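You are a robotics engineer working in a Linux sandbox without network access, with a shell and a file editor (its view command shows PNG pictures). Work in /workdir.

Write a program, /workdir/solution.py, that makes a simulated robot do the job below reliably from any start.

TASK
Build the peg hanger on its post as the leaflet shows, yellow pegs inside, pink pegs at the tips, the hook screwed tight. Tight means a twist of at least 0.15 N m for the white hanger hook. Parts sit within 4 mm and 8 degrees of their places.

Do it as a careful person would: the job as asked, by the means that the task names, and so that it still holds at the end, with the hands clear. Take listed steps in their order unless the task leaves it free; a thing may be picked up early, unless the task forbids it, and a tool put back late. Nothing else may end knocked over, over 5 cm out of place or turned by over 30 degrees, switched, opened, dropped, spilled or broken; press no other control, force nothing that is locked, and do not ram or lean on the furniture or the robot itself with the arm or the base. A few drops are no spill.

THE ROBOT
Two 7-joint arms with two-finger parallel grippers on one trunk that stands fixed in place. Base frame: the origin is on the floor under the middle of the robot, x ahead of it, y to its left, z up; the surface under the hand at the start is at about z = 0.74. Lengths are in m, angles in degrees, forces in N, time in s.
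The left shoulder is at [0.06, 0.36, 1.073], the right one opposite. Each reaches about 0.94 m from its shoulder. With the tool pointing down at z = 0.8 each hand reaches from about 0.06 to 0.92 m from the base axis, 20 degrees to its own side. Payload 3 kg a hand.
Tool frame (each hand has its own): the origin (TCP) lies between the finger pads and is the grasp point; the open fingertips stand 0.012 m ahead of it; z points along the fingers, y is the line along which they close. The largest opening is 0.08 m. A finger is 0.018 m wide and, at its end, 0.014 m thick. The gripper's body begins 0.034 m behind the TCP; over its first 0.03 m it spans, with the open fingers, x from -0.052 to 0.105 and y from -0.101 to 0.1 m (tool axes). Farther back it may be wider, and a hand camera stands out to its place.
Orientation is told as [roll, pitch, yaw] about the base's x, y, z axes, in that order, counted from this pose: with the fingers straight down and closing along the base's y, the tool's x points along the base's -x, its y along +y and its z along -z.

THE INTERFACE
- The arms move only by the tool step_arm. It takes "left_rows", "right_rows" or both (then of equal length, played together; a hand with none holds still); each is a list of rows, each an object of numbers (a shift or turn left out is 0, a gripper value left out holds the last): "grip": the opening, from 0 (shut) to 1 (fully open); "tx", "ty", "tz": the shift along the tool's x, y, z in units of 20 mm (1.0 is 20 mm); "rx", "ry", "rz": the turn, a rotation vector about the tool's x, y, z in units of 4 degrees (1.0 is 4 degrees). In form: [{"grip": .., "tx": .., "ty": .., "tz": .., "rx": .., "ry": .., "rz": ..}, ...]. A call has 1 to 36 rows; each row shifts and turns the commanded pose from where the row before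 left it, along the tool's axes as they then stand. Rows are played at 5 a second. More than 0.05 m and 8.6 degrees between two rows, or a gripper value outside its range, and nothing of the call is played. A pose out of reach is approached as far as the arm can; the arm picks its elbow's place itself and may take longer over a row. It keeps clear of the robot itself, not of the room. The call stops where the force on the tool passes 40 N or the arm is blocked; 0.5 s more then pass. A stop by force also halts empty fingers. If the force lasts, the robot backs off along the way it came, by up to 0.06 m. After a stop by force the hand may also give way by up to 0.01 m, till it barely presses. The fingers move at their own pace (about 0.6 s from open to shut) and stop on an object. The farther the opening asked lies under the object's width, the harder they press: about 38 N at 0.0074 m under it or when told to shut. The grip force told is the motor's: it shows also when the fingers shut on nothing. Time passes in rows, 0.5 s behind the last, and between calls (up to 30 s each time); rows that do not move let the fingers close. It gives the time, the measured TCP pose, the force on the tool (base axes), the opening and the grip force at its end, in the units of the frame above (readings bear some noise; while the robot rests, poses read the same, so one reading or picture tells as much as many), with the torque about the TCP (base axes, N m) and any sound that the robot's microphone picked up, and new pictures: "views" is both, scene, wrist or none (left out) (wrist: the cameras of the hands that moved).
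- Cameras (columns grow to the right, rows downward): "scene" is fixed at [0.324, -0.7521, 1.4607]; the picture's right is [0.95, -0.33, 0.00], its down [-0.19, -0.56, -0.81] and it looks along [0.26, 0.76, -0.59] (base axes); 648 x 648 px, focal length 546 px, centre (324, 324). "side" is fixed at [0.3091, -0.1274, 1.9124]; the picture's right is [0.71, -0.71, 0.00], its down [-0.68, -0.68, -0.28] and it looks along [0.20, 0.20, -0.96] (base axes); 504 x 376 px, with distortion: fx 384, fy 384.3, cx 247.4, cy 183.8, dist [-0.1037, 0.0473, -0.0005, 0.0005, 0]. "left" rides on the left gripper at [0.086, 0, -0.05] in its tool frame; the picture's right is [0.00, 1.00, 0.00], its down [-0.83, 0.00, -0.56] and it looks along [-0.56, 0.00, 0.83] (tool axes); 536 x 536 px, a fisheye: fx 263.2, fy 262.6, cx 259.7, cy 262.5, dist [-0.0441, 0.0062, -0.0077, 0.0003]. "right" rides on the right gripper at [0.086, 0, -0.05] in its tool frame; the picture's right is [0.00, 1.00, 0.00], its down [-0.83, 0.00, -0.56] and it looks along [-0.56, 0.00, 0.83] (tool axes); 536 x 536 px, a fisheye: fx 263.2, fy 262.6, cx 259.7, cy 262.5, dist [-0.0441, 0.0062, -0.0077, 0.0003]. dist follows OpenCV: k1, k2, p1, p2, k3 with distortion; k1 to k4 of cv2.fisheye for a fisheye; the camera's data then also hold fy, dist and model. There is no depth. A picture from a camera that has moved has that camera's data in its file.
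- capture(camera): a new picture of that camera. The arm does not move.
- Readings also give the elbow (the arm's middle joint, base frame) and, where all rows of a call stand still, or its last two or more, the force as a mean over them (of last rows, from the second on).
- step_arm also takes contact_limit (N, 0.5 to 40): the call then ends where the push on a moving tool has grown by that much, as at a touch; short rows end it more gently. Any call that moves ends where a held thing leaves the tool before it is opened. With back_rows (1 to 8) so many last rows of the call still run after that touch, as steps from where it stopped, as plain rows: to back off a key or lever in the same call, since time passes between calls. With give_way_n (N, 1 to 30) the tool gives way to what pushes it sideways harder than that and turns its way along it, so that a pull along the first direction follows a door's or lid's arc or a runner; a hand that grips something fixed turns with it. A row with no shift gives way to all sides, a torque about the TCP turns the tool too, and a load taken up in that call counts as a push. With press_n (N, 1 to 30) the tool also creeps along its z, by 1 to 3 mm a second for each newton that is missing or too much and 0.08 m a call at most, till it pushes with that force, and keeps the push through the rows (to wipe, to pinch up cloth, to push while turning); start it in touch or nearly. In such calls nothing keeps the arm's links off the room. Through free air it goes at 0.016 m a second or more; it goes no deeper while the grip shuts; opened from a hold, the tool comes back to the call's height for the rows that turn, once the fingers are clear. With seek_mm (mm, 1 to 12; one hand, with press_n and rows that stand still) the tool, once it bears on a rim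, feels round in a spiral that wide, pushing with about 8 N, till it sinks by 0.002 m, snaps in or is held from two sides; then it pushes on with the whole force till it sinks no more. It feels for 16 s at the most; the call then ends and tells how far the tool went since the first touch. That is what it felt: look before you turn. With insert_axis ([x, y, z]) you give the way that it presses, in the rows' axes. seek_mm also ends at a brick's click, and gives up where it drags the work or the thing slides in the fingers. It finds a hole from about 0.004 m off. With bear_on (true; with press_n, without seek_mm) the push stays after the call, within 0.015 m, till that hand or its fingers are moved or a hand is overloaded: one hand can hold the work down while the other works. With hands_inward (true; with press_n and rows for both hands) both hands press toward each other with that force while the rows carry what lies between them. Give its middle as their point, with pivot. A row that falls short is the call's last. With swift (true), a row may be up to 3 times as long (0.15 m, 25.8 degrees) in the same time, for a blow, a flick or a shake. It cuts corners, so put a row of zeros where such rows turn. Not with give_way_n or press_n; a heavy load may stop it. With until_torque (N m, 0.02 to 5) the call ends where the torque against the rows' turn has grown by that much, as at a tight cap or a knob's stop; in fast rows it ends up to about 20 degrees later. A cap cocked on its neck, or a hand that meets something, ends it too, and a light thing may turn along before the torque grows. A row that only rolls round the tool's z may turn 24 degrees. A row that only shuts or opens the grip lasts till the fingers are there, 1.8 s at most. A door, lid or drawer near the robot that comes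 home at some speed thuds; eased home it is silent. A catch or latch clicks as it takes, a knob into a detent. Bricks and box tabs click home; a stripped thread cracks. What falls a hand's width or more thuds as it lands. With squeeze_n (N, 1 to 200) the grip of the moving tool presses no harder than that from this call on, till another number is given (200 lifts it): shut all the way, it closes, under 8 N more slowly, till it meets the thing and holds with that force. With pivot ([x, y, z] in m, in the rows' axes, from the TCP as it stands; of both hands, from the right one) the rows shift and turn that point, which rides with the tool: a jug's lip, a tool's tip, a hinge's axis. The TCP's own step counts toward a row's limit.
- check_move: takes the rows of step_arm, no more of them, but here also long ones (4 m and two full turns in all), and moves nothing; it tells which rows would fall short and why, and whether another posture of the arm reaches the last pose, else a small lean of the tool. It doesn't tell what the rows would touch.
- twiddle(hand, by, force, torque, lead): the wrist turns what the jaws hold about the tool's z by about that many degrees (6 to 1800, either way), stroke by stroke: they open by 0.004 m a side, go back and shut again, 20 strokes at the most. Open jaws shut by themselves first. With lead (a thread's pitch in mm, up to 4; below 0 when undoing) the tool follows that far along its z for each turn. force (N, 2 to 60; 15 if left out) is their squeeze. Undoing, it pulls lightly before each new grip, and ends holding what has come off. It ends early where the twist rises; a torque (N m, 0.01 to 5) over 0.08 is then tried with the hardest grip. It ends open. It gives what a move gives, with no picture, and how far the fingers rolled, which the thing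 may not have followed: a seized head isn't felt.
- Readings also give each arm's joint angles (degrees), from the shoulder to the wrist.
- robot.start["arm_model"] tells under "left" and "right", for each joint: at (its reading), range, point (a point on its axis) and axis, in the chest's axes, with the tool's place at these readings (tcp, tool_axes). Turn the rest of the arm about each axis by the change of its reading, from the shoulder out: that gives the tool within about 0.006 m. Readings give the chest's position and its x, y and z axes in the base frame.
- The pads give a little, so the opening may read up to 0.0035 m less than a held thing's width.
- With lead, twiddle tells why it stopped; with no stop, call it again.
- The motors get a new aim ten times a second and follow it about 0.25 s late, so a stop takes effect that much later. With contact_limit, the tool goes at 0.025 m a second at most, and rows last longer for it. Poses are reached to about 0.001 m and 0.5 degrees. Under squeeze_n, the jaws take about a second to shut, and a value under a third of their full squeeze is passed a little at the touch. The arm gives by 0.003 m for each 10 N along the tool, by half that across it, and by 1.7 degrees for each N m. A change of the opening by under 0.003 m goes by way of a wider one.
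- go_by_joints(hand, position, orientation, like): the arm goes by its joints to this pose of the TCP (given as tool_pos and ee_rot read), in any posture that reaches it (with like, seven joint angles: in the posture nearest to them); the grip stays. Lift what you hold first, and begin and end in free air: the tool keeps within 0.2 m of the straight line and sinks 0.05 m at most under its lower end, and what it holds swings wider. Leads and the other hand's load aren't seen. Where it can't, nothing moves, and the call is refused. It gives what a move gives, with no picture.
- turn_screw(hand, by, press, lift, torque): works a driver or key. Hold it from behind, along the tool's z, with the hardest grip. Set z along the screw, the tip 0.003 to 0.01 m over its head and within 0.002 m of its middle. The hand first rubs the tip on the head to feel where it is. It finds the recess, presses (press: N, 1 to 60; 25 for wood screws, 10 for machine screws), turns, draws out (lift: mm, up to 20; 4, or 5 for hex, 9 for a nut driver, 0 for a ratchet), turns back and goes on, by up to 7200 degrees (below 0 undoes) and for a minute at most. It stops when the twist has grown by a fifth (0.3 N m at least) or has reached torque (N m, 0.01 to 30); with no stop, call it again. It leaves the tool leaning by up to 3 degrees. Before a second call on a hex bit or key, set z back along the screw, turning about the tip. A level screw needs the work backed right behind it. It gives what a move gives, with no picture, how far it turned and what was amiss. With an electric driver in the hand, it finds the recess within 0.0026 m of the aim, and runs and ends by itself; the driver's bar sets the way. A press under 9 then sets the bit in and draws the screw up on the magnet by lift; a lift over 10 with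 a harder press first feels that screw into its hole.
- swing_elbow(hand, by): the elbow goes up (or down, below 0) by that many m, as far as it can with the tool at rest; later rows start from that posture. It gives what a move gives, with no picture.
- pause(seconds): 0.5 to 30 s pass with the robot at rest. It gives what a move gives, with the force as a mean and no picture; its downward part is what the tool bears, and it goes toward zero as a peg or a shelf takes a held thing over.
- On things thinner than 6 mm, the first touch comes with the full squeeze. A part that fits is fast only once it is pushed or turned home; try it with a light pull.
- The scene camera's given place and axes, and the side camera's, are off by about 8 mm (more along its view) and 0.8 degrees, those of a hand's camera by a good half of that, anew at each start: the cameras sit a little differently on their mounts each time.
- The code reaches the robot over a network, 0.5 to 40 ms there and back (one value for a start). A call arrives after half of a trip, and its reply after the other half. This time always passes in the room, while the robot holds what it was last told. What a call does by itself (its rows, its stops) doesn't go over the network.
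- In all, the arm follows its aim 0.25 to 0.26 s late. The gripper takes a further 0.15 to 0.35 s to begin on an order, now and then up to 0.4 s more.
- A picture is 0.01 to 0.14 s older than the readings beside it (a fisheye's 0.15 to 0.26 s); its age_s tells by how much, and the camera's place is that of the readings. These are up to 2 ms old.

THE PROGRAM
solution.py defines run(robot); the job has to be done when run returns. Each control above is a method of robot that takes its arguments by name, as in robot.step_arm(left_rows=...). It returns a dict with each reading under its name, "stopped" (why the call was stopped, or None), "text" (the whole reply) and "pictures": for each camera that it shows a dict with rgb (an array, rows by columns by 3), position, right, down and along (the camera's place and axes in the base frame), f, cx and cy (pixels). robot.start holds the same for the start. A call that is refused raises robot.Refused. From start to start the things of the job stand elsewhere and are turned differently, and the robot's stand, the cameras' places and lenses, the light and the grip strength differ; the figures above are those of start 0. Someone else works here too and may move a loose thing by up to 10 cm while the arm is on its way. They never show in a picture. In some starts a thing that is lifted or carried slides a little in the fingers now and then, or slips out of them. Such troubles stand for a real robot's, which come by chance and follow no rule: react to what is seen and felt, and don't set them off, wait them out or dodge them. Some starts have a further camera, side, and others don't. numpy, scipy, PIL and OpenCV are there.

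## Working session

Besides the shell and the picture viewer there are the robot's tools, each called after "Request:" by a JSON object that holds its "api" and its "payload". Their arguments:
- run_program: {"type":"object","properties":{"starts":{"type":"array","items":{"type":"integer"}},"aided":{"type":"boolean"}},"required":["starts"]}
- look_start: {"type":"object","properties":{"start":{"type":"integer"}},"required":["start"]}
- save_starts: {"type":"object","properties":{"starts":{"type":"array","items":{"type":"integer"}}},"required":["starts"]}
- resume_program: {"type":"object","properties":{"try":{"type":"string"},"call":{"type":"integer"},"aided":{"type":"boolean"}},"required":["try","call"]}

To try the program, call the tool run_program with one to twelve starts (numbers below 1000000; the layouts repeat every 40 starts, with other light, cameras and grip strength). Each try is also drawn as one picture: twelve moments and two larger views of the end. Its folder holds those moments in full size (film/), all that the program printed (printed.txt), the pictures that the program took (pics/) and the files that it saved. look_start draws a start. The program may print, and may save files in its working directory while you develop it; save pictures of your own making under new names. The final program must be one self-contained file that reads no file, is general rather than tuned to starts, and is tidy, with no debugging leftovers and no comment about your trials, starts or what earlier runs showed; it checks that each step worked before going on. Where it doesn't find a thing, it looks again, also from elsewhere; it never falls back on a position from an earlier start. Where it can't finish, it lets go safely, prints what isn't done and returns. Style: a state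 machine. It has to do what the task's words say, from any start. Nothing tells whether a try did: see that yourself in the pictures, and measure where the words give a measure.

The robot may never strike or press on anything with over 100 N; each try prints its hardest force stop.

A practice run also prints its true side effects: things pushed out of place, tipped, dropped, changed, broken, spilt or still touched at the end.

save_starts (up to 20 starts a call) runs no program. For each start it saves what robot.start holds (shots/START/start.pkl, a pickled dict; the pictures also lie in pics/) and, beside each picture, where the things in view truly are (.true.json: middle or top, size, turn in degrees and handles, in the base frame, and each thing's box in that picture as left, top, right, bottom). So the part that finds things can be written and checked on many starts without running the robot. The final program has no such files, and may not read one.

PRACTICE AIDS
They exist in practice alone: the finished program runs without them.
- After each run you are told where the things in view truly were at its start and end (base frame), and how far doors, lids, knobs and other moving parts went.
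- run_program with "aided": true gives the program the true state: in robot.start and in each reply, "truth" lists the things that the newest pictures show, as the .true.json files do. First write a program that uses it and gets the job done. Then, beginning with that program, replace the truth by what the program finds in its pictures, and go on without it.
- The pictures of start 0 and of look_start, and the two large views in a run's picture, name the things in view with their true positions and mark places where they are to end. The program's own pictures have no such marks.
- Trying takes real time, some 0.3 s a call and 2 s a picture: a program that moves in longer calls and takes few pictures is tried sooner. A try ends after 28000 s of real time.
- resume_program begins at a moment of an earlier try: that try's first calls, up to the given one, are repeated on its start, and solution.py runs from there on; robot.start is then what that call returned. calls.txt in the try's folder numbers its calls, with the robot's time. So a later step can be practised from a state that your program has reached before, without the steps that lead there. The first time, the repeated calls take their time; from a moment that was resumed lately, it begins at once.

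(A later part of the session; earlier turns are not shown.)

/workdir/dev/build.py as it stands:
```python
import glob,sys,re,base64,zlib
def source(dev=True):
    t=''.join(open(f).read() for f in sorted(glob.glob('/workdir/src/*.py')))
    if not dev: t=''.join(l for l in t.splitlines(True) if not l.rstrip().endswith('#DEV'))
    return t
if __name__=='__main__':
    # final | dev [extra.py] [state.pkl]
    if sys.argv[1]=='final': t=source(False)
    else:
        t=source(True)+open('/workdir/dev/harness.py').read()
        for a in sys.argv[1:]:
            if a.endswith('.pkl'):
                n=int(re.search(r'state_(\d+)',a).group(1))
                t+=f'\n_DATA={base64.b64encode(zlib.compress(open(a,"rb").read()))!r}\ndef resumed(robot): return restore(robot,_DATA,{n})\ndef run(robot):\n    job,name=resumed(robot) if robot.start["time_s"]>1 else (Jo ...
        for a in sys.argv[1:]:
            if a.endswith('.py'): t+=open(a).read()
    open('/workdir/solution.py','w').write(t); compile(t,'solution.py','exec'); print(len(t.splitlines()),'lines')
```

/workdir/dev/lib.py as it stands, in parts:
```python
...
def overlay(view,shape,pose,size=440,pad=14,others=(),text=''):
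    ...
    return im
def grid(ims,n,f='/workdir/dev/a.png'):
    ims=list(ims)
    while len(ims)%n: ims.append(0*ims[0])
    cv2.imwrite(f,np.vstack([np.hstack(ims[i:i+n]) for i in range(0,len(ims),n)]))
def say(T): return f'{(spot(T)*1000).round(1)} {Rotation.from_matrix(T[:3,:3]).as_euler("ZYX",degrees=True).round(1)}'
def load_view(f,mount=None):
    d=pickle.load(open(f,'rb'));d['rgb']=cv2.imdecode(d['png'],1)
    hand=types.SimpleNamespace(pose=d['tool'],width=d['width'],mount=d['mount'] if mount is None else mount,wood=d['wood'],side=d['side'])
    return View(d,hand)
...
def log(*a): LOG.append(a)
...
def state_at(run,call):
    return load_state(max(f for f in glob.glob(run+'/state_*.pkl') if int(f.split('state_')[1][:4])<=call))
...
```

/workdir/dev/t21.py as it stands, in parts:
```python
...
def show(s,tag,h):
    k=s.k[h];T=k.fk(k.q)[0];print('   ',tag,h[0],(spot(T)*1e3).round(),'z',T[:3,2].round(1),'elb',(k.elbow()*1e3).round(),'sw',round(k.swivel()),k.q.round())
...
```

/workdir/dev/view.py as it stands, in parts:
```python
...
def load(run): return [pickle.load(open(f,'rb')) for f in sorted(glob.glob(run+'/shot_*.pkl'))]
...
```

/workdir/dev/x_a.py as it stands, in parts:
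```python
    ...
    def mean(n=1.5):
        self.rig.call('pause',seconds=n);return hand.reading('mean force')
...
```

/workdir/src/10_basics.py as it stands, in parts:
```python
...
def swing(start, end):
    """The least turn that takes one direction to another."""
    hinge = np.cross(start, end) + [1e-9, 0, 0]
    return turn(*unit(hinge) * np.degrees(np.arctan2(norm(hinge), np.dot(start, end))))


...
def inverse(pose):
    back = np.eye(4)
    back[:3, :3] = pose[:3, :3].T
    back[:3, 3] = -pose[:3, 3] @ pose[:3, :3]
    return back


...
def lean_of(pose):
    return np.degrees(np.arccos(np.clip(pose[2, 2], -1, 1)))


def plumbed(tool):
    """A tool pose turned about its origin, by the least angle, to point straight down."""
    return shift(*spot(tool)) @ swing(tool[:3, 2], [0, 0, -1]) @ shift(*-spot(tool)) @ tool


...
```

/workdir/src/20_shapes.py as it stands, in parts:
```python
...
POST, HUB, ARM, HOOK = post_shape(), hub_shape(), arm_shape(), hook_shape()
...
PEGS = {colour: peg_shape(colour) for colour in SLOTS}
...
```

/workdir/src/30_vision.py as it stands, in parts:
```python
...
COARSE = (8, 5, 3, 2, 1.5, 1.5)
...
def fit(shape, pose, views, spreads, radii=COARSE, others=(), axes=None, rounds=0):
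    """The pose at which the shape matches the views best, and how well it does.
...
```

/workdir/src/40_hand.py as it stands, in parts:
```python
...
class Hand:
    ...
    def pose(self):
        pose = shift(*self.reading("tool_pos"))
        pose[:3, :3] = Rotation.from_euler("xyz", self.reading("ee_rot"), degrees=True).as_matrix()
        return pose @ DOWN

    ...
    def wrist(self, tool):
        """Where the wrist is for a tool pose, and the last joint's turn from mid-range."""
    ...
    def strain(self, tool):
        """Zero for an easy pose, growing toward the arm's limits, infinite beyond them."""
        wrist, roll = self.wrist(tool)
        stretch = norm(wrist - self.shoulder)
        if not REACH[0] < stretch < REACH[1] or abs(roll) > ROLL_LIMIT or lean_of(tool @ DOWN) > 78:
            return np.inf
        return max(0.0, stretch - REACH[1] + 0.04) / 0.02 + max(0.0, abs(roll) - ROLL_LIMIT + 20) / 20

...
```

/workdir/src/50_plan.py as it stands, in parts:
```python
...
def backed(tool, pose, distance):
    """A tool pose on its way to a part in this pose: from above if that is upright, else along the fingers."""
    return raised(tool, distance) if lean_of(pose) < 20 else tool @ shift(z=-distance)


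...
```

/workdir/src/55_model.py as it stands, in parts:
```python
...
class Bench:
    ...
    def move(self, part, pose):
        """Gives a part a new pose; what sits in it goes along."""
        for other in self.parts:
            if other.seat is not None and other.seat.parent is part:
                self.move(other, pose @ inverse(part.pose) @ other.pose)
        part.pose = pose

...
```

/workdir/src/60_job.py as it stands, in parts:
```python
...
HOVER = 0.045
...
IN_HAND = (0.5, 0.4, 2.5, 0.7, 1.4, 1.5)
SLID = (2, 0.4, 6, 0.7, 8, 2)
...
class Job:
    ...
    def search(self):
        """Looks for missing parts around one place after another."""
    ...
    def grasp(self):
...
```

```bash
cd /workdir && n=$(grep -n -m1 "not in its seat" runs/025_start52/log.txt | cut -d: -f1); sed -n "$((n-48)),$((n+30))p" runs/025_start52/log.txt | grep -v "refit arm\|STATE\|swing" | cut -c1-190
```

```text
[ 866.7 c564 v84]   twist [-0.3  0.1 -1.3 -0.4 -1.  -0.9]
[ 866.7 c564 v84]   read seat yellow peg 0.0
[ 866.7 c564 v84]   read seat yellow peg 0.0
[ 866.7 c564 v84]   read seat yellow peg 0.0
[ 866.7 c564 v84]   read seat yellow peg 0.0
[ 866.7 c564 v84]   read seat yellow peg 0.0
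[ 866.7 c564 v84]   around yellow peg 2 [(0.47, '[508.  -22.4 798. ] [48.2  0.4 -0. ]'), (0.54, '[612.1  -5.7 797.9] [82.6 -0.1 -0.3]'), (0.12, '[502.7 -21.  750. ] [151.7 -85.4   0. ]')]
[ 866.7 c564 v84]   found yellow peg [612.1  -5.7 797.9] [82.6 -0.1 -0.3] 0.54
[ 866.7 c564 v84]   found yellow peg [508.  -22.4 798. ] [48.2  0.4 -0. ] 0.47
[ 866.7 c564 v84] move left yellow peg [612.1  -5.7 797.9] [82.6 -0.1 -0.3] -> [659.4  53.6 846.3] [89.6  0.   0. ] cost 4.7 grasp [ 0.   0.  16.4] [ -0. -30. 180.]
[ 887.2 c568 v85]   refit yellow peg [612.8  -6.7 797.8] [82.9 -0.1 -0.3] moved [1.2 0.3] match 0.7
[ 892.0 c572 v85]   grip 0.0134 [-0.1  0.4  0.4]
[ 895.8 c576 v86]   hold [-4.6  0.   4.5 -0.1 -6.9  0.2] 0.52
[ 897.9 c577 v86]     slide 66.0 [ 1.5 -3.  66.6] [0.7 0.5 0. ] False
[ 902.8 c582 v86]     slide 53.0 [-0.2 -0.2 52.6] [-0.8  0.4  0.6] False
[ 905.0 c584 v86]   STOPPED stopped in row 3 (left hand): the force on the tool changed by as much as was asked; the commanded pose now lies on the row's line, as far along as the tool got
[ 906.0 c585 v86]     slide 43.0 [-0.1 -0.  50.1] [-0.1 -0.3  0.8] True
[ 906.0 c585 v86]   inserted to 50.1
[ 908.9 c588 v87]   hold [ -2.1   0.    4.5  -0.1 -10.9   0.1] 0.41
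[ 912.0 c589 v87]     slide 66.0 [-0.3 -2.9 67. ] [ 0.5  1.  -0.5] False
[ 917.2 c594 v87]     slide 53.0 [-0.1  1.2 52. ] [-0.6  0.3 -0.9] False
[ 919.9 c596 v87]   STOPPED stopped in row 4 (left hand): the force on the tool changed by as much as was asked; the commanded pose now lies on the row's line, as far along as the tool got
[ 920.9 c597 v87]     slide 43.0 [ 0.1 -0.5 43.8] [-0.1  0.3  1.6] True
[ 920.9 c597 v87]   inserted to 43.8
[ 927.2 c602 v88]   twist [ 0.8 -0.1  0.1 -0.  -0.2]
[ 927.2 c602 v88]   refit yellow peg [659.5  53.2 845.2] [90.5  0.8 -0.2] moved [0.8 1. ] match 0.14
[ 927.2 c602 v88]   seated [ 0.5 -1.9  0. ] [179.3   0.4  -0.2]
[ 927.2 c602 v88] SETBACK release the yellow peg is not in its seat
[ 940.4 c611 v91]   twist [ 0.4 -0.7 -0.2  0.3 -0.2]
[ 940.4 c611 v91]   read seat yellow peg 0.1
[ 940.4 c611 v91]   read seat yellow peg 0.0
[ 940.4 c611 v91]   read seat yellow peg 0.0
[ 940.4 c611 v91]   read seat yellow peg 0.0
[ 940.4 c611 v91]   read seat yellow peg 0.0
[ 940.4 c611 v91]   around yellow peg 1 [(0.15, '[669.9  11.3 843.5] [ 84.9  14.2 151.6]')]
[ 959.2 c620 v94]   twist [ 0.2 -1.2 -0.1  0.6 -0.3]
[ 959.2 c620 v94]   read seat yellow peg 0.15
[ 959.2 c620 v94]   read seat yellow peg 0.0
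[ 959.2 c620 v94]   read seat yellow peg 0.0
[ 959.2 c620 v94]   read seat yellow peg 0.0
[ 959.2 c620 v94]   read seat yellow peg 0.0
[ 959.2 c620 v94]   around yellow peg 1 [(0.35, '[658.9  17.7 856. ] [ 56.4 -84.3  35. ]')]
```

```bash
cd /workdir && grep -E "DROP|SETBACK|found" runs/025_start52/log.txt | tail -12 | cut -c1-150; cat > dev/show.py <<'EOF'
# show.py run v1 v2 ... [crop x0 y0 x1 y1]
import sys,pickle,cv2,numpy as np
a=sys.argv[1:];crop=None
if 'crop' in a: i=a.index('crop');crop=list(map(int,a[i+1:]));a=a[:i]
ims=[]
for v in a[1:]:
    d=pickle.load(open(f'/workdir/runs/{a[0]}/view_{int(v):03d}.pkl','rb'));im=cv2.imdecode(d['png'],1)[::-1,::-1,::-1].copy()
    if crop: im=cv2.resize(im[crop[1]:crop[3],crop[0]:crop[2]],(536,536),interpolation=cv2.INTER_CUBIC)
    cv2.putText(im,v,(5,20),0,.7,(0,255,0),2);ims.append(im)
n=min(3,len(ims)) if len(ims)!=4 else 2
while len(ims)%n: ims.append(0*ims[0])
cv2.imwrite('/workdir/dev/a.png',np.vstack([np.hstack(ims[i:i+n]) for i in range(0,len(ims),n)]))
EOF
python dev/show.py 025_start52 84 85 86 87 88 91
```

```text
[ 484.2 c318 v46] DROP hook [725.9 -24.3 878.7] [-1.576e+02  0.000e+00  1.000e-01] r 186
[ 488.7 c320 v46] SETBACK carry the hook slipped out
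[ 502.2 c330 v49]   found hook [708.4  14.  740. ] [23.8  0.   0. ] 0.53
[ 653.1 c432 v62] DROP yellow peg [491.3 -32.  927.4] [-1.28e+02 -1.00e-01  2.00e-01] r 248
[ 656.5 c434 v62] SETBACK carry the yellow peg slipped out
[ 849.0 c552 v81] DROP yellow peg [613.7  -8.9 907.7] [-1.003e+02  0.000e+00  1.000e-01] r 165
[ 852.2 c554 v81] SETBACK carry the yellow peg slipped out
[ 866.7 c564 v84]   found yellow peg [612.1  -5.7 797.9] [82.6 -0.1 -0.3] 0.54
[ 866.7 c564 v84]   found yellow peg [508.  -22.4 798. ] [48.2  0.4 -0. ] 0.47
[ 927.2 c602 v88] SETBACK release the yellow peg is not in its seat
[1220.5 c808 v120] SETBACK choose no yellow peg is in sight
[1331.6 c866 v138] SETBACK choose no yellow peg is in sight
```

View /workdir/dev/a.png

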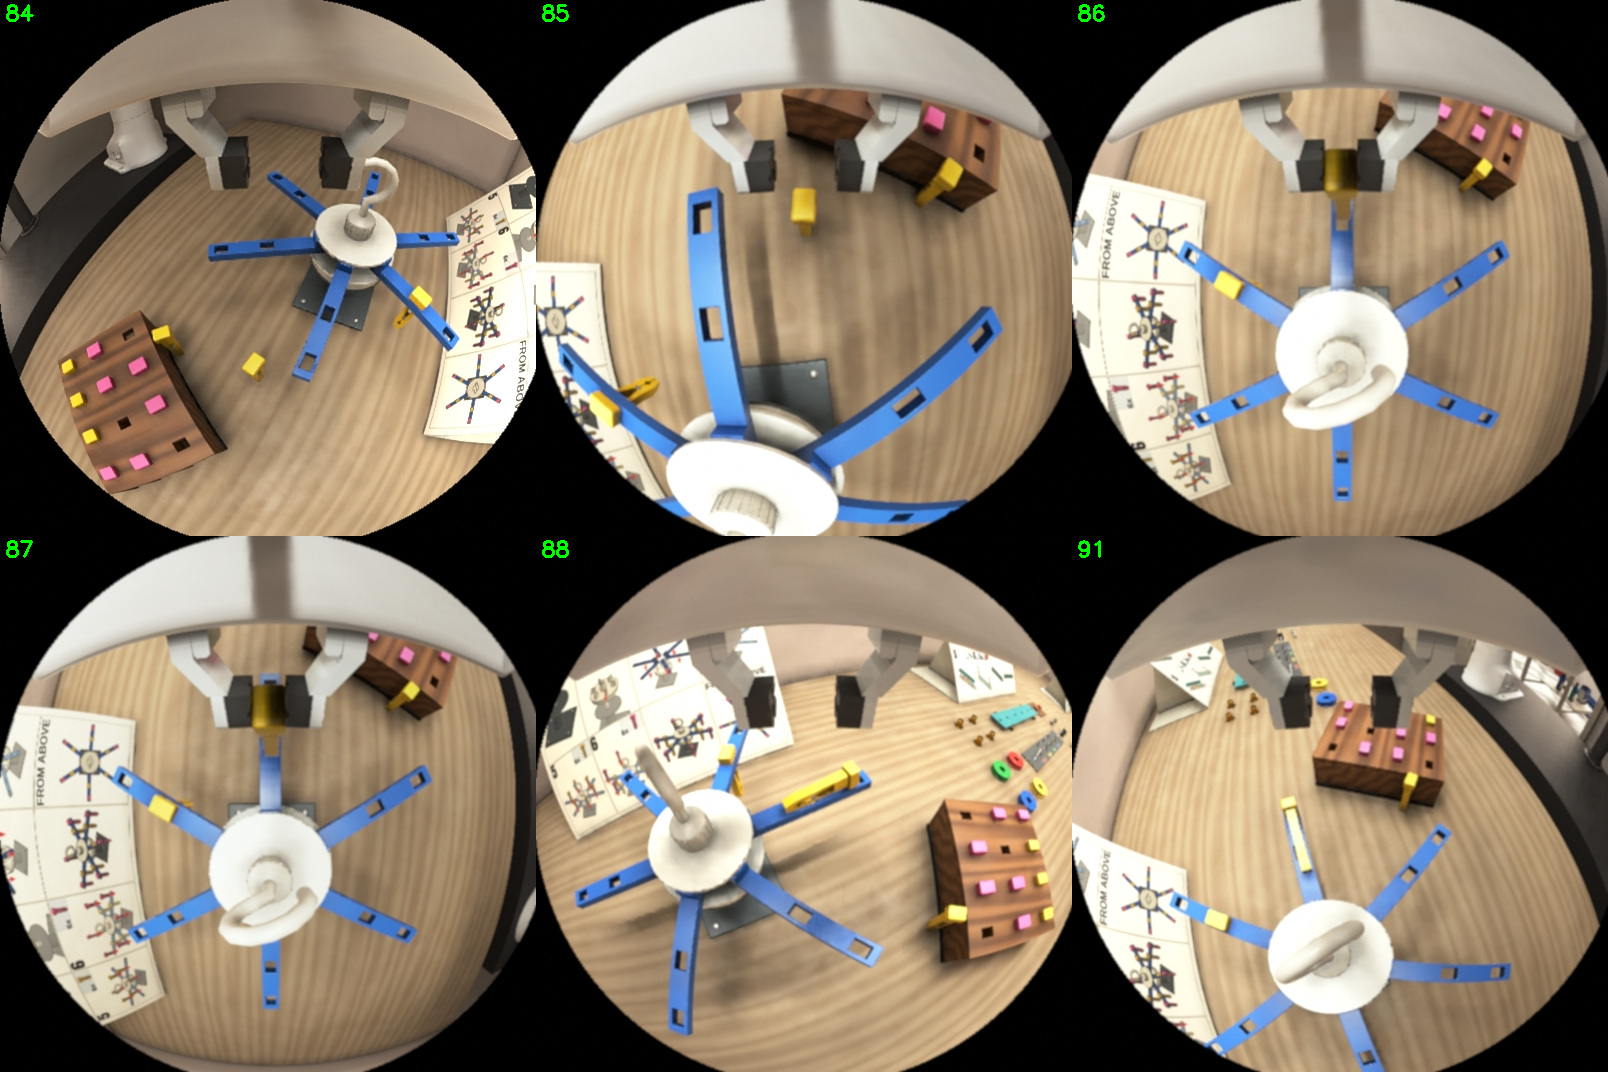

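```bash
cd /workdir && export OMP_NUM_THREADS=1 OPENBLAS_NUM_THREADS=1 && cat > dev/t32.py <<'EOF'
import re,glob,collections,numpy as np
st=collections.defaultdict(list)
for f in glob.glob('/workdir/runs/02[1-5]_*/log.txt'):
    g=None
    for l in open(f):
        m=re.search(r'move \w+ (\w+) peg .* grasp \[(.*?)\] \[(.*?)\]',l)
        if m: g=[round(float(x)) for x in m.group(3).split()];first=True
        elif '] move' in l: g=None
        m=re.search(r'hold \[(.*?)\] ([\d.]+)',l)
        if m and g and first:
            first=False;st[(abs(g[0])%180==90,g[1])].append([float(x) for x in m.group(1).split()]+[float(m.group(2))])
for k in sorted(st):
    v=np.array(st[k]);print(k,len(v),'match med/min',np.median(v[:,6]).round(2),v[:,6].min(),'mean',v[:,[0,2,4]].mean(0).round(1),'sd',v[:,[0,2,4]].std(0).round(1))
EOF
python dev/t32.py; cat > dev/t33.py <<'EOF'
from lib import *
R='/workdir/runs/025_start52'
j=state_at(R,574);h=j.hand;g=j.move.grasp;ims=[]
for n in (86,87):
    v=load_view(f'{R}/view_{n:03d}.pkl');P=v.tool@inverse(g.tool);sh=j.move.part.shape
    ims.append(overlay(v,sh,P,text='nominal'))
    for sp in (IN_HAND,SLID):
        Q,m=fit(sh,P,[v],sp,COARSE,(),plumbed(v.tool),4);ims.append(overlay(v,sh,Q,text=f'{m:.2f} lean {lean_of(Q):.1f}'))
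grid(ims,3)
EOF
cd dev && python t33.py
```

```text
(no output)
```

View /workdir/dev/a.png

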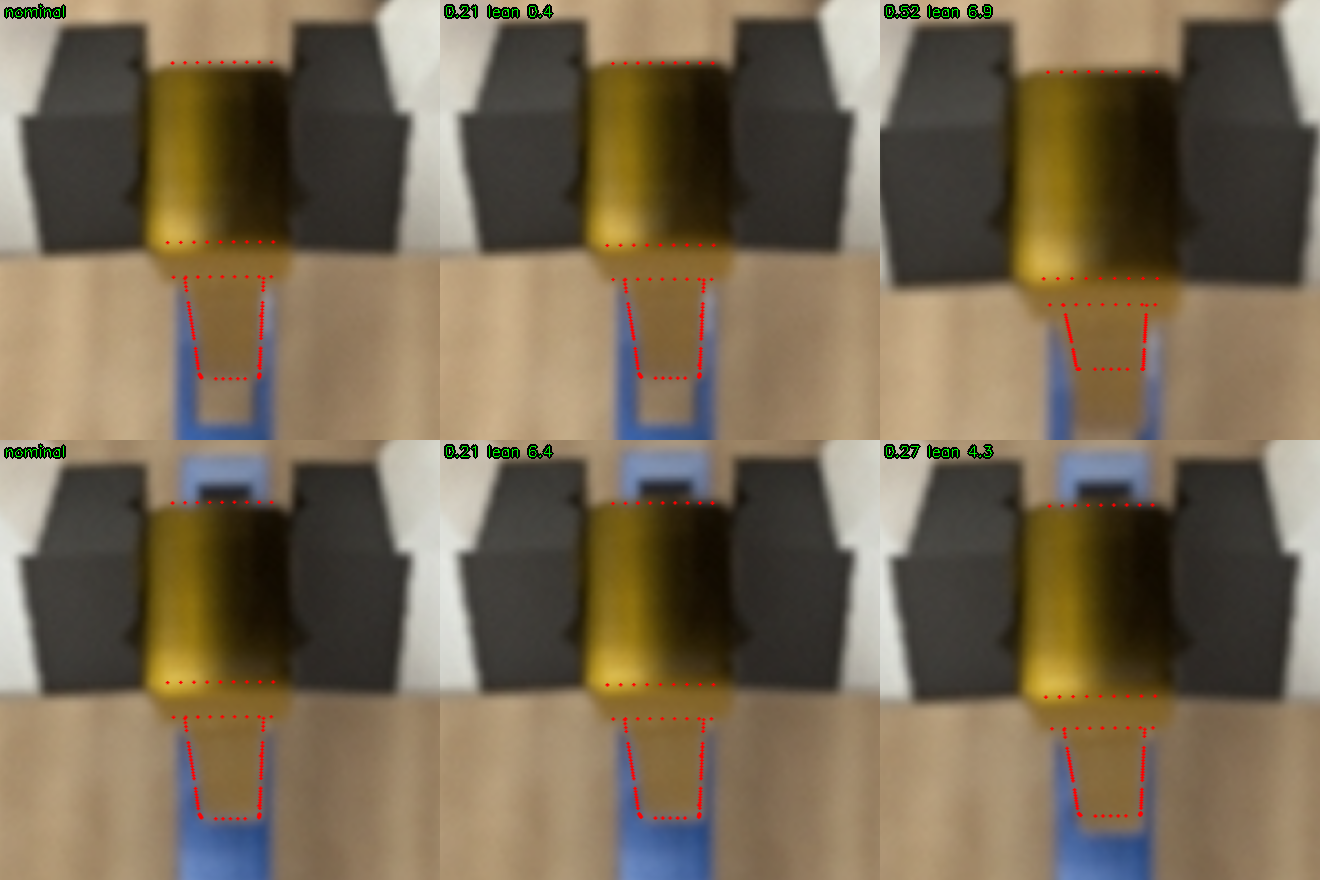

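```bash
cd /workdir && python dev/t32.py; grep -h -m3 "] move.*peg" runs/024_start1/log.txt | cut -c1-220; grep -c hold runs/024_start1/log.txt; cat dev/holds.py | head -30
```

```text
[ 536.7 c391 v53] move left yellow peg [638.9 -56.7 803. ] [-104.5    0.     0. ] -> [793.7 100.8 845. ] [150.3   0.    0. ] cost 2.1 grasp [ 0.   0.  14.1] [180.  -5. 180.]
[ 570.8 c417 v56] move right yellow peg [504.7 -23.1 802.6] [-104.4    0.     0. ] -> [706.7  53.4 844.5] [-92.1   0.    0. ] cost 1.9 grasp [ 0.   0.  14.1] [ -0.   5. 180.]
[ 619.7 c451 v59] move left yellow peg [581.5 -95.1 802.3] [-104.4    0.     0. ] -> [792.7 200.3 845. ] [-147.7    0.     0. ] cost 1.5 grasp [ 0.   0.  13.3] [180.   0. 180.]
23
import sys,re,glob,collections,numpy as np
st=collections.defaultdict(list)
for d in sys.argv[1:]:
    cur=None
    for l in open(d+'/log.txt'):
        m=re.search(r'move (\w+) (\w+).*-> \[(.*?)\].*grasp \[(.*?)\] \[(.*?)\]',l)
        if m:
            e=[float(x) for x in m.group(5).split()];wide=abs(abs(e[0])-90)<5
            cur=(m.group(2) if m.group(2) not in('pink','yellow') else 'peg','w' if wide else 'n'),round(e[1]),d[5:]
        elif cur and '  hold ' in l:
            v=[float(x) for x in re.search(r'hold \[(.*?)\] (.*)',l).group(1).split()]+[float(l.split()[-1])]
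            st[cur[0]].append((v,cur[1],cur[2]));cur=None
for k in sorted(st):
    V=np.array([v for v,_,_ in st[k]]);med=np.median(V,0);print(k,len(V),'med',med.round(1),'mad',(1.48*np.median(abs(V-med),0)).round(1))
    for v,t,d in st[k]:
        if abs(v[0]-med[0])>1.6 or abs(v[2]-med[2])>2 or abs(v[4]-med[4])>3 or k==('peg','w'): print('    ',v,t,d)
```

```bash
cd /workdir && cat > dev/t32.py <<'EOF'
import re,glob,collections,numpy as np
st=collections.defaultdict(list)
for f in glob.glob('/workdir/runs/02[1-5]_*/log.txt'):
    g=None
    for l in open(f):
        m=re.search(r'move \w+ (\w+) peg .* grasp \[(.*?)\] \[(.*?)\]',l)
        if m: g=[round(float(x)) for x in m.group(3).split()]
        elif '] move' in l: g=None
        m=re.search(r' hold \[(.*?)\] ([\d.]+)',l)
        if m and g:
            st[(abs(g[0])%180==90,g[1])].append([float(x) for x in m.group(1).split()]+[float(m.group(2))]);g=None
print(len(st))
for k in sorted(st):
    v=np.array(st[k]);print(k,len(v),'match med/min',np.median(v[:,6]).round(2),v[:,6].min(),'mean',v[:,[0,2,4]].mean(0).round(1),'sd',v[:,[0,2,4]].std(0).round(1))
EOF
python dev/t32.py; ls runs/024_start1 | head -5; which python
```

```text
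0
calls.txt
film
film.png
log.txt
pics
/bin/python
```

```bash
cd /workdir && python - <<'EOF'
import glob,re
print(len(glob.glob('/workdir/runs/02[1-5]_*/log.txt')), len(glob.glob('runs/02*/log.txt')))
l=[l for l in open('runs/024_start1/log.txt') if 'move' in l and 'peg' in l and 'grasp' in l][0]
print(re.search(r'move \w+ (\w+) peg .* grasp \[(.*?)\] \[(.*?)\]',l))
print([l for l in open('runs/024_start1/log.txt') if 'hold' in l][-1])
EOF
cat dev/t32.py | head -5
```

```text
31 32
<re.Match object; span=(18, 173), match='move left yellow peg [638.9 -56.7 803. ] [-104.5 >
[ 970.8 c706 v88]   hold [ 0.1  0.2 -0.8  0.   0.1 -1.2] 0.93

import re,glob,collections,numpy as np
st=collections.defaultdict(list)
for f in glob.glob('/workdir/runs/02[1-5]_*/log.txt'):
    g=None
    for l in open(f):
```

```bash
cd /workdir && sed -i "s/elif '\] move' in l/elif '] move ' in l/" dev/t32.py && python dev/t32.py
```

```text
17
(False, -90) 1 match med/min 0.83 0.83 mean [-0.1 -0.5  0.2] sd [0. 0. 0.]
(False, -30) 3 match med/min 0.6 0.52 mean [-0.7  1.4 -2.8] sd [2.9 2.2 3. ]
(False, -20) 2 match med/min 0.76 0.7 mean [-0.4  2.  -3.7] sd [0.8 1.6 3.5]
(False, -15) 9 match med/min 0.73 0.64 mean [0.2 0.2 0.1] sd [0.2 0.6 0.4]
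(False, -10) 10 match med/min 0.72 0.64 mean [ 0.2 -0.2  0.1] sd [0.2 0.5 0.7]
(False, -5) 18 match med/min 0.81 0.64 mean [ 0.2 -0.2  0.2] sd [0.2 1.  0.6]
(False, 0) 183 match med/min 0.81 0.52 mean [ 0.1 -0.3  0. ] sd [0.4 0.8 0.7]
(False, 5) 13 match med/min 0.81 0.69 mean [ 0.1 -0.7  0.2] sd [0.2 0.5 0.7]
(False, 10) 10 match med/min 0.78 0.71 mean [ 0.1 -0.  -0.4] sd [0.2 1.3 0.6]
(False, 15) 4 match med/min 0.78 0.74 mean [-0.   0.1 -0.1] sd [0.1 0.6 0.5]
(False, 20) 7 match med/min 0.78 0.64 mean [-0.1 -0.3  0.4] sd [0.1 0.4 0.6]
(False, 50) 1 match med/min 0.73 0.73 mean [0.4 0.  1.3] sd [0. 0. 0.]
(True, 0) 4 match med/min 0.65 0.56 mean [ 2.6 -1.4 -1.3] sd [0.7 1.3 0.7]
(True, 15) 3 match med/min 0.72 0.66 mean [ 1.2 -1.5  0.1] sd [1.2 0.7 1.7]
(True, 20) 1 match med/min 0.71 0.71 mean [ 3.4 -2.6 -1.7] sd [0. 0. 0.]
(True, 30) 5 match med/min 0.68 0.6 mean [ 1.4 -1.2 -0.7] sd [1.4 1.3 1.4]
(True, 70) 1 match med/min 0.55 0.55 mean [0.1 0.  1.5] sd [0. 0. 0.]
```

```bash
cd /workdir && cat > dev/t34.py <<'EOF'
import re,glob
for f in sorted(glob.glob('/workdir/runs/02[2-5]_*/log.txt')):
    g=None;o=[]
    for l in list(open(f))+['] move x']:
        if '] move ' in l:
            if g and (abs(g[0])%180==90 or len(o)>2): print(f.split('/')[3],g,' '.join(o))
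            m=re.search(r'move \w+ (\w+) peg .* grasp \[(.*?)\] \[(.*?)\]',l);o=[]
            g=m and [round(float(x)) for x in m.group(3).split()][:2]
        m=re.search(r' hold \[(.*?)\] ([\d.]+)',l)
        if m: v=m.group(1).split();o.append(f'(x{v[0]} z{v[2]} r{v[4]} m{m.group(2)})')
        m=re.search(r'inserted to (\S+)',l)
        if m: o.append('>'+m.group(1))
EOF
python dev/t34.py | cut -c1-260
```

```text
022_start13 [-90, 30] (x3.3 z-3. r-2.4 m0.7) >53.6 (x-0.2 z0.1 r-0.4 m0.72) >27.1
022_start13 [-90, 15] (x0.5 z-1.5 r2.1 m0.66) >55.2 (x-0. z0. r-0.8 m0.63) >53.8 (x-0. z0. r0.1 m0.61) >54.3 (x0.3 z-0.2 r0.7 m0.66) >54.1 (x-0.2 z0.2 r-0.6 m0.66) >54.2 (x0.3 z-0.2 r0.7 m0.7) >53.7
022_start14 [90, 0] (x3.3 z-2.1 r-1.6 m0.68) >2.5
022_start14 [90, 0] (x1.7 z-1.1 r-0.1 m0.56) >1.3
022_start16 [0, 0] (x0.3 z-0.2 r0. m0.72) >58.7 (x0.1 z-0.1 r-0.2 m0.83) >2.0
022_start16 [-90, 20] (x3.4 z-2.6 r-1.7 m0.71) >1.4
022_start3 [90, 0] (x2.3 z-2.8 r-1.6 m0.67) >20.6
022_start3 [90, 0] (x3.2 z0.6 r-1.8 m0.63) >1.9
022_start4 [-90, 30] (x0.7 z-1.8 r1.5 m0.6) >53.6 (x0.4 z-0.4 r-0.7 m0.65) >52.6 (x0.4 z0. r0. m0.68) >53.6 (x0.2 z-0.1 r-0.3 m0.71) >54.6 (x0.1 z-0.1 r0.2 m0.72) >52.4 (x0. z-0. r-0.4 m0.71) >1.8
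022_start4 [-90, 15] (x2.9 z-2.4 r-2. m0.72) >1.7
023_start2 [90, 70] (x0.1 z0. r1.5 m0.55) >54.0 (x0.1 z-0.2 r2.6 m0.59) >53.1 (x-1.2 z0.7 r1.6 m0.55) >53.0 (x2.4 z0.7 r1.5 m0.63) >53.8 (x-0. z0. r0.2 m0.63) >52.9 (x-0.1 z0. r0.3 m0.62) >53.7
024_start13 [0, 0] (x-0.1 z0.1 r-3.7 m0.74) >56.8 (x0.2 z-0.1 r0.3 m0.85) >55.8 (x0.2 z-0.1 r0.4 m0.83) >57.0 (x0.2 z-0.1 r0.2 m0.81) >56.3 (x0.2 z-0.1 r0.3 m0.83) >48.6 (x0.2 z-0.1 r0.4 m0.84) >57.8 (x0.2 z-0.2 r0.4 m0.8) >4.3
024_start13 [-90, 30] (x0.6 z0.9 r-0.2 m0.8) >0.7
024_start13 [-90, 15] (x0.1 z-0.7 r0.3 m0.78) >1.5
024_start18 [180, 0] (x0.3 z-0.3 r0.3 m0.79) >49.3 (x0.2 z-0.1 r-0.2 m0.85) >49.7 (x0.2 z-0.1 r-0.3 m0.86) >54.7 (x0.2 z-0.2 r-0.1 m0.84) >2.4
024_start19 [90, 30] (x-0.4 z-0.7 r-0.5 m0.66) >53.6 (x0. z-0.1 r-0.1 m0.63) >54.2 (x0.1 z-0.1 r-0.1 m0.67) >51.8 (x0.1 z-0. r-0.1 m0.67) >2.3
025_start52 [180, 0] (x0.3 z0.3 r0.5 m0.74) >47.1 (x0.2 z-0.1 r0.1 m0.74) >48.7 (x0.1 z-0.1 r-0.1 m0.8) >53.1 (x0.1 z-0.1 r-0.2 m0.77) >0.9
025_start52 [0, -30] (x-4.6 z4.5 r-6.9 m0.52) >50.1 (x-2.1 z4.5 r-10.9 m0.41) >43.8
025_start52 [0, 0] (x0.2 z-0.6 r-0. m0.94) >69.7 (x0. z-0.4 r1.2 m0.67) >68.7 (x0.1 z-0.1 r0.1 m0.9) >69.6 (x0.2 z-0.1 r0. m0.89) >69.4 (x0.1 z-0.1 r0. m0.85) >54.7 (x0.1 z-0.1 r-0. m0.9) >53.6 (x0.1 z-0.1 r-0. m0.91) >58.8 (x0.2 z-0.1 r-0.1 m0.89) >53.9 (x0.1
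025_start56 [180, -20] (x-1.2 z3.6 r-7.2 m0.7) >56.0 (x3.1 z-3.1 r5.4 m0.68) >2.2
025_start57 [0, 0] (x0. z-0.2 r-0.2 m0.73) >52.9 (x-0. z-0.1 r0.3 m0.71) >1.7
```

```bash
cd /workdir/dev && export OMP_NUM_THREADS=1 OPENBLAS_NUM_THREADS=1 && cat > t35.py <<'EOF'
from lib import *
for s in (HUB,ARM,HOOK,PEGS['pink']):
    planes=np.unique(ConvexHull(np.concatenate(s.corners)).equations.round(5),axis=0)
    c=np.average([k.mean(0) for k in s.corners],0,[ConvexHull(k).volume for k in s.corners])
    h=-(planes[:,:3]@c+planes[:,3]);m=((c+planes[:,:3]*h[:,None])@planes[:,:3].T+planes[:,3]).max(1)<1e-5
    out=[(round(lean_of(swing(p[:3],[0,0,-1]))),round(np.degrees(np.arctan2(p[1],p[0]))),round(hh*1e3,1)) for p,hh in zip(planes[m],h[m])]
    out.sort(key=lambda o:o[2]);print(s.name,(c*1e3).round(1),len(out),out[:14],'...',sorted(set((a,round(c)) for a,b,c in out[14:])))
EOF
python t35.py; cat t30.py t31.py | head -60
```

```text
hub [-0.   0.  11.2] 28 [(0, 0, np.float64(11.2)), (155, -150, np.float64(37.5)), (155, 150, np.float64(37.5)), (155, -90, np.float64(37.5)), (155, 90, np.float64(37.5)), (155, -30, np.float64(37.5)), (155, 30, np.float64(37.5)), (158, 180, np.float64(38.0)), (158, -120, np.float64(38.0)), (158, 120, np.float64(38.0)), (158, -60, np.float64(38.0)), (158, 60, np.float64(38.0)), (158, 0, np.float64(38.0)), (180, 0, np.float64(38.8))] ... [(112, 49), (113, 49)]
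arm [47.9  0.   6.3] 6 [(0, -180, np.float64(6.3)), (90, -90, np.float64(8.0)), (90, 90, np.float64(8.0)), (175, 0, np.float64(10.2)), (90, 180, np.float64(58.3)), (90, 0, np.float64(74.1))] ... []
hook [-0.2  0.  12.1] 33 [(0, 0, np.float64(12.1)), (115, -96, np.float64(37.3)), (115, 96, np.float64(37.3)), (115, -85, np.float64(37.3)), (115, 85, np.float64(37.3)), (115, -84, np.float64(37.3)), (115, 84, np.float64(37.3)), (115, -91, np.float64(37.4)), (115, 91, np.float64(37.4)), (114, -107, np.float64(37.6)), (114, 107, np.float64(37.6)), (114, -107, np.float64(37.6)), (114, 107, np.float64(37.6)), (114, -73, np.float64(37.7))] ... [(106, 41), (107, 40), (107, 41), (108, 40), (110, 39), (110, 40), (113, 38), (114, 38)]
pink peg [  0.    0.  -17.3] 6 [(87, -90, np.float64(6.2)), (87, 90, np.float64(6.2)), (85, 180, np.float64(8.7)), (85, 0, np.float64(8.7)), (180, 0, np.float64(26.9)), (0, -180, np.float64(40.7))] ... []
import t28,lib
from t28 import *
_r=Space.route
def r(s,h,goal,op):
    try: return _r(s,h,goal,op)
    except Setback:
        print('load',h.load and h.load.shape.name,[ (say(T),round(s.travel_gap(h,T,op)*1e3,1),h.attitude(T)[3:].round(),round(h.wrist(T)[1])) for T in (h.aim,goal)])
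        print([(round(s.travel_gap(h,T,op)*1e3),round(norm(h.wrist(T)[0]-h.shoulder)*1e3),round(h.wrist(T)[1])) for T in h.line(raised(h.aim,.1),raised(goal,.1),.05,20)]);raise
Space.route=r
for s in sys.argv[1:]: trial(int(s))
from lib import *
ims=[]
for run,vs,c,mid in (('025_start49',(16,17,18),57,(.687,.005)),('025_start46',(28,29,30),99,(.764,.07))):
    b=state_at('/workdir/runs/'+run,c+1).bench;V=[load_view(f'/workdir/runs/{run}/view_{n:03d}.pkl') for n in vs];R=[]
    for az in range(0,360,30):
        P=turn(z=az)@turn(x=155);P=shift(*mid-carried(P,[0,0,.025])[:2],TABLE-HUB.bottom(P))@P
        R.append(fit(HUB,P,V,ON_TABLE,COARSE,[b.post],shift(*carried(P,HUB.middle))))
    print([round(m,2) for P,m in R]);P,m=max(R,key=lambda r:r[1]);print(say(P))
    for v in V:
        ch=Chart(v,'white',np.subtract(mid,.2),np.add(mid,.2),TABLE,[b.post]);ims.append(overlay(v,HUB,P,300,40,[b.post],f'{m:.2f} {ch.best_shift(HUB,P,0)[0]:.2f}'))
    f=sorted(glob.glob(f'/workdir/runs/{run}/film/*'))[-1];im=cv2.imread(f);print(f,im.shape);ims.append(cv2.resize(im[170:420,200:450],(300,300)))
grid(ims,4)
```

```bash
cd /workdir/dev && export OMP_NUM_THREADS=1 OPENBLAS_NUM_THREADS=1 && sed -n 244,253p ../runs/025_start47/calls.txt | cut -c1-330; ls ../runs/025_start47/film | tail -3; cat > t36.py <<'EOF'
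from lib import *
j=state_at('/workdir/runs/025_start47',243);m=j.move;h=m.hand
T=backed(m.part.pose@m.grasp.tool,m.part.pose,HOVER);print(say(T),T[:3,2].round(2),T[:3,0].round(2),h.wrist(T),h.strain(T),h.shoulder)
print(say(h.aim),h.aim[:3,2].round(2),h.aim[:3,0].round(2),h.wrist(h.aim));print(h.linkage.ranges)
j=state_at('/workdir/runs/025_start47',252);h=j.hand;print(say(h.aim),h.aim[:3,2].round(2),h.aim[:3,0].round(2),h.wrist(h.aim))
EOF
python t36.py; python - <<'EOF'
import cv2,glob
f=sorted(glob.glob('/workdir/runs/025_start47/film/*'));print(f[-4:])
cv2.imwrite('/workdir/dev/a.png',cv2.imread(f[-1]))
EOF
```

```text
244 394.0 s go_by_joints
245 395.5 s go_by_joints
246 397.0 s go_by_joints
247 398.7 s step_arm
248 400.4 s go_by_joints
249 402.1 s step_arm
250 403.9 s go_by_joints
251 405.7 s step_arm
09_290s.png
10_366s.png
11_415s.png
[435.5  18.9 857.7] [  90.3   64.7 -179.4] [-0.01 -0.9  -0.43] [-0.    0.43 -0.9 ] (array([0.34957697, 0.2048251 , 0.95806294]), np.float64(-52.258293926589104)) 0.0 [0.059972   0.36008799 1.0731    ]
[436.3  18.6 858.7] [  88.7   64.4 -179.9] [-0.02 -0.9  -0.43] [ 0.01  0.43 -0.9 ] (array([0.35360582, 0.20552641, 0.95984441]), np.float64(-52.32914896284949))
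[[-164.  164.]
 [ -99.   99.]
 [-164.  164.]
 [   6.  174.]
 [-164.  164.]
 [ -33.  179.]
 [-209.  119.]]
[394.2 -19.2 892.7] [ 35.5 -43.6 140.7] [ 0.8  -0.21 -0.56] [0.59 0.42 0.69] (array([0.23269952, 0.10927665, 0.98977474]), np.float64(-27.97964232532047))
['/workdir/runs/025_start47/film/08_233s.png', '/workdir/runs/025_start47/film/09_290s.png', '/workdir/runs/025_start47/film/10_366s.png', '/workdir/runs/025_start47/film/11_415s.png']
```

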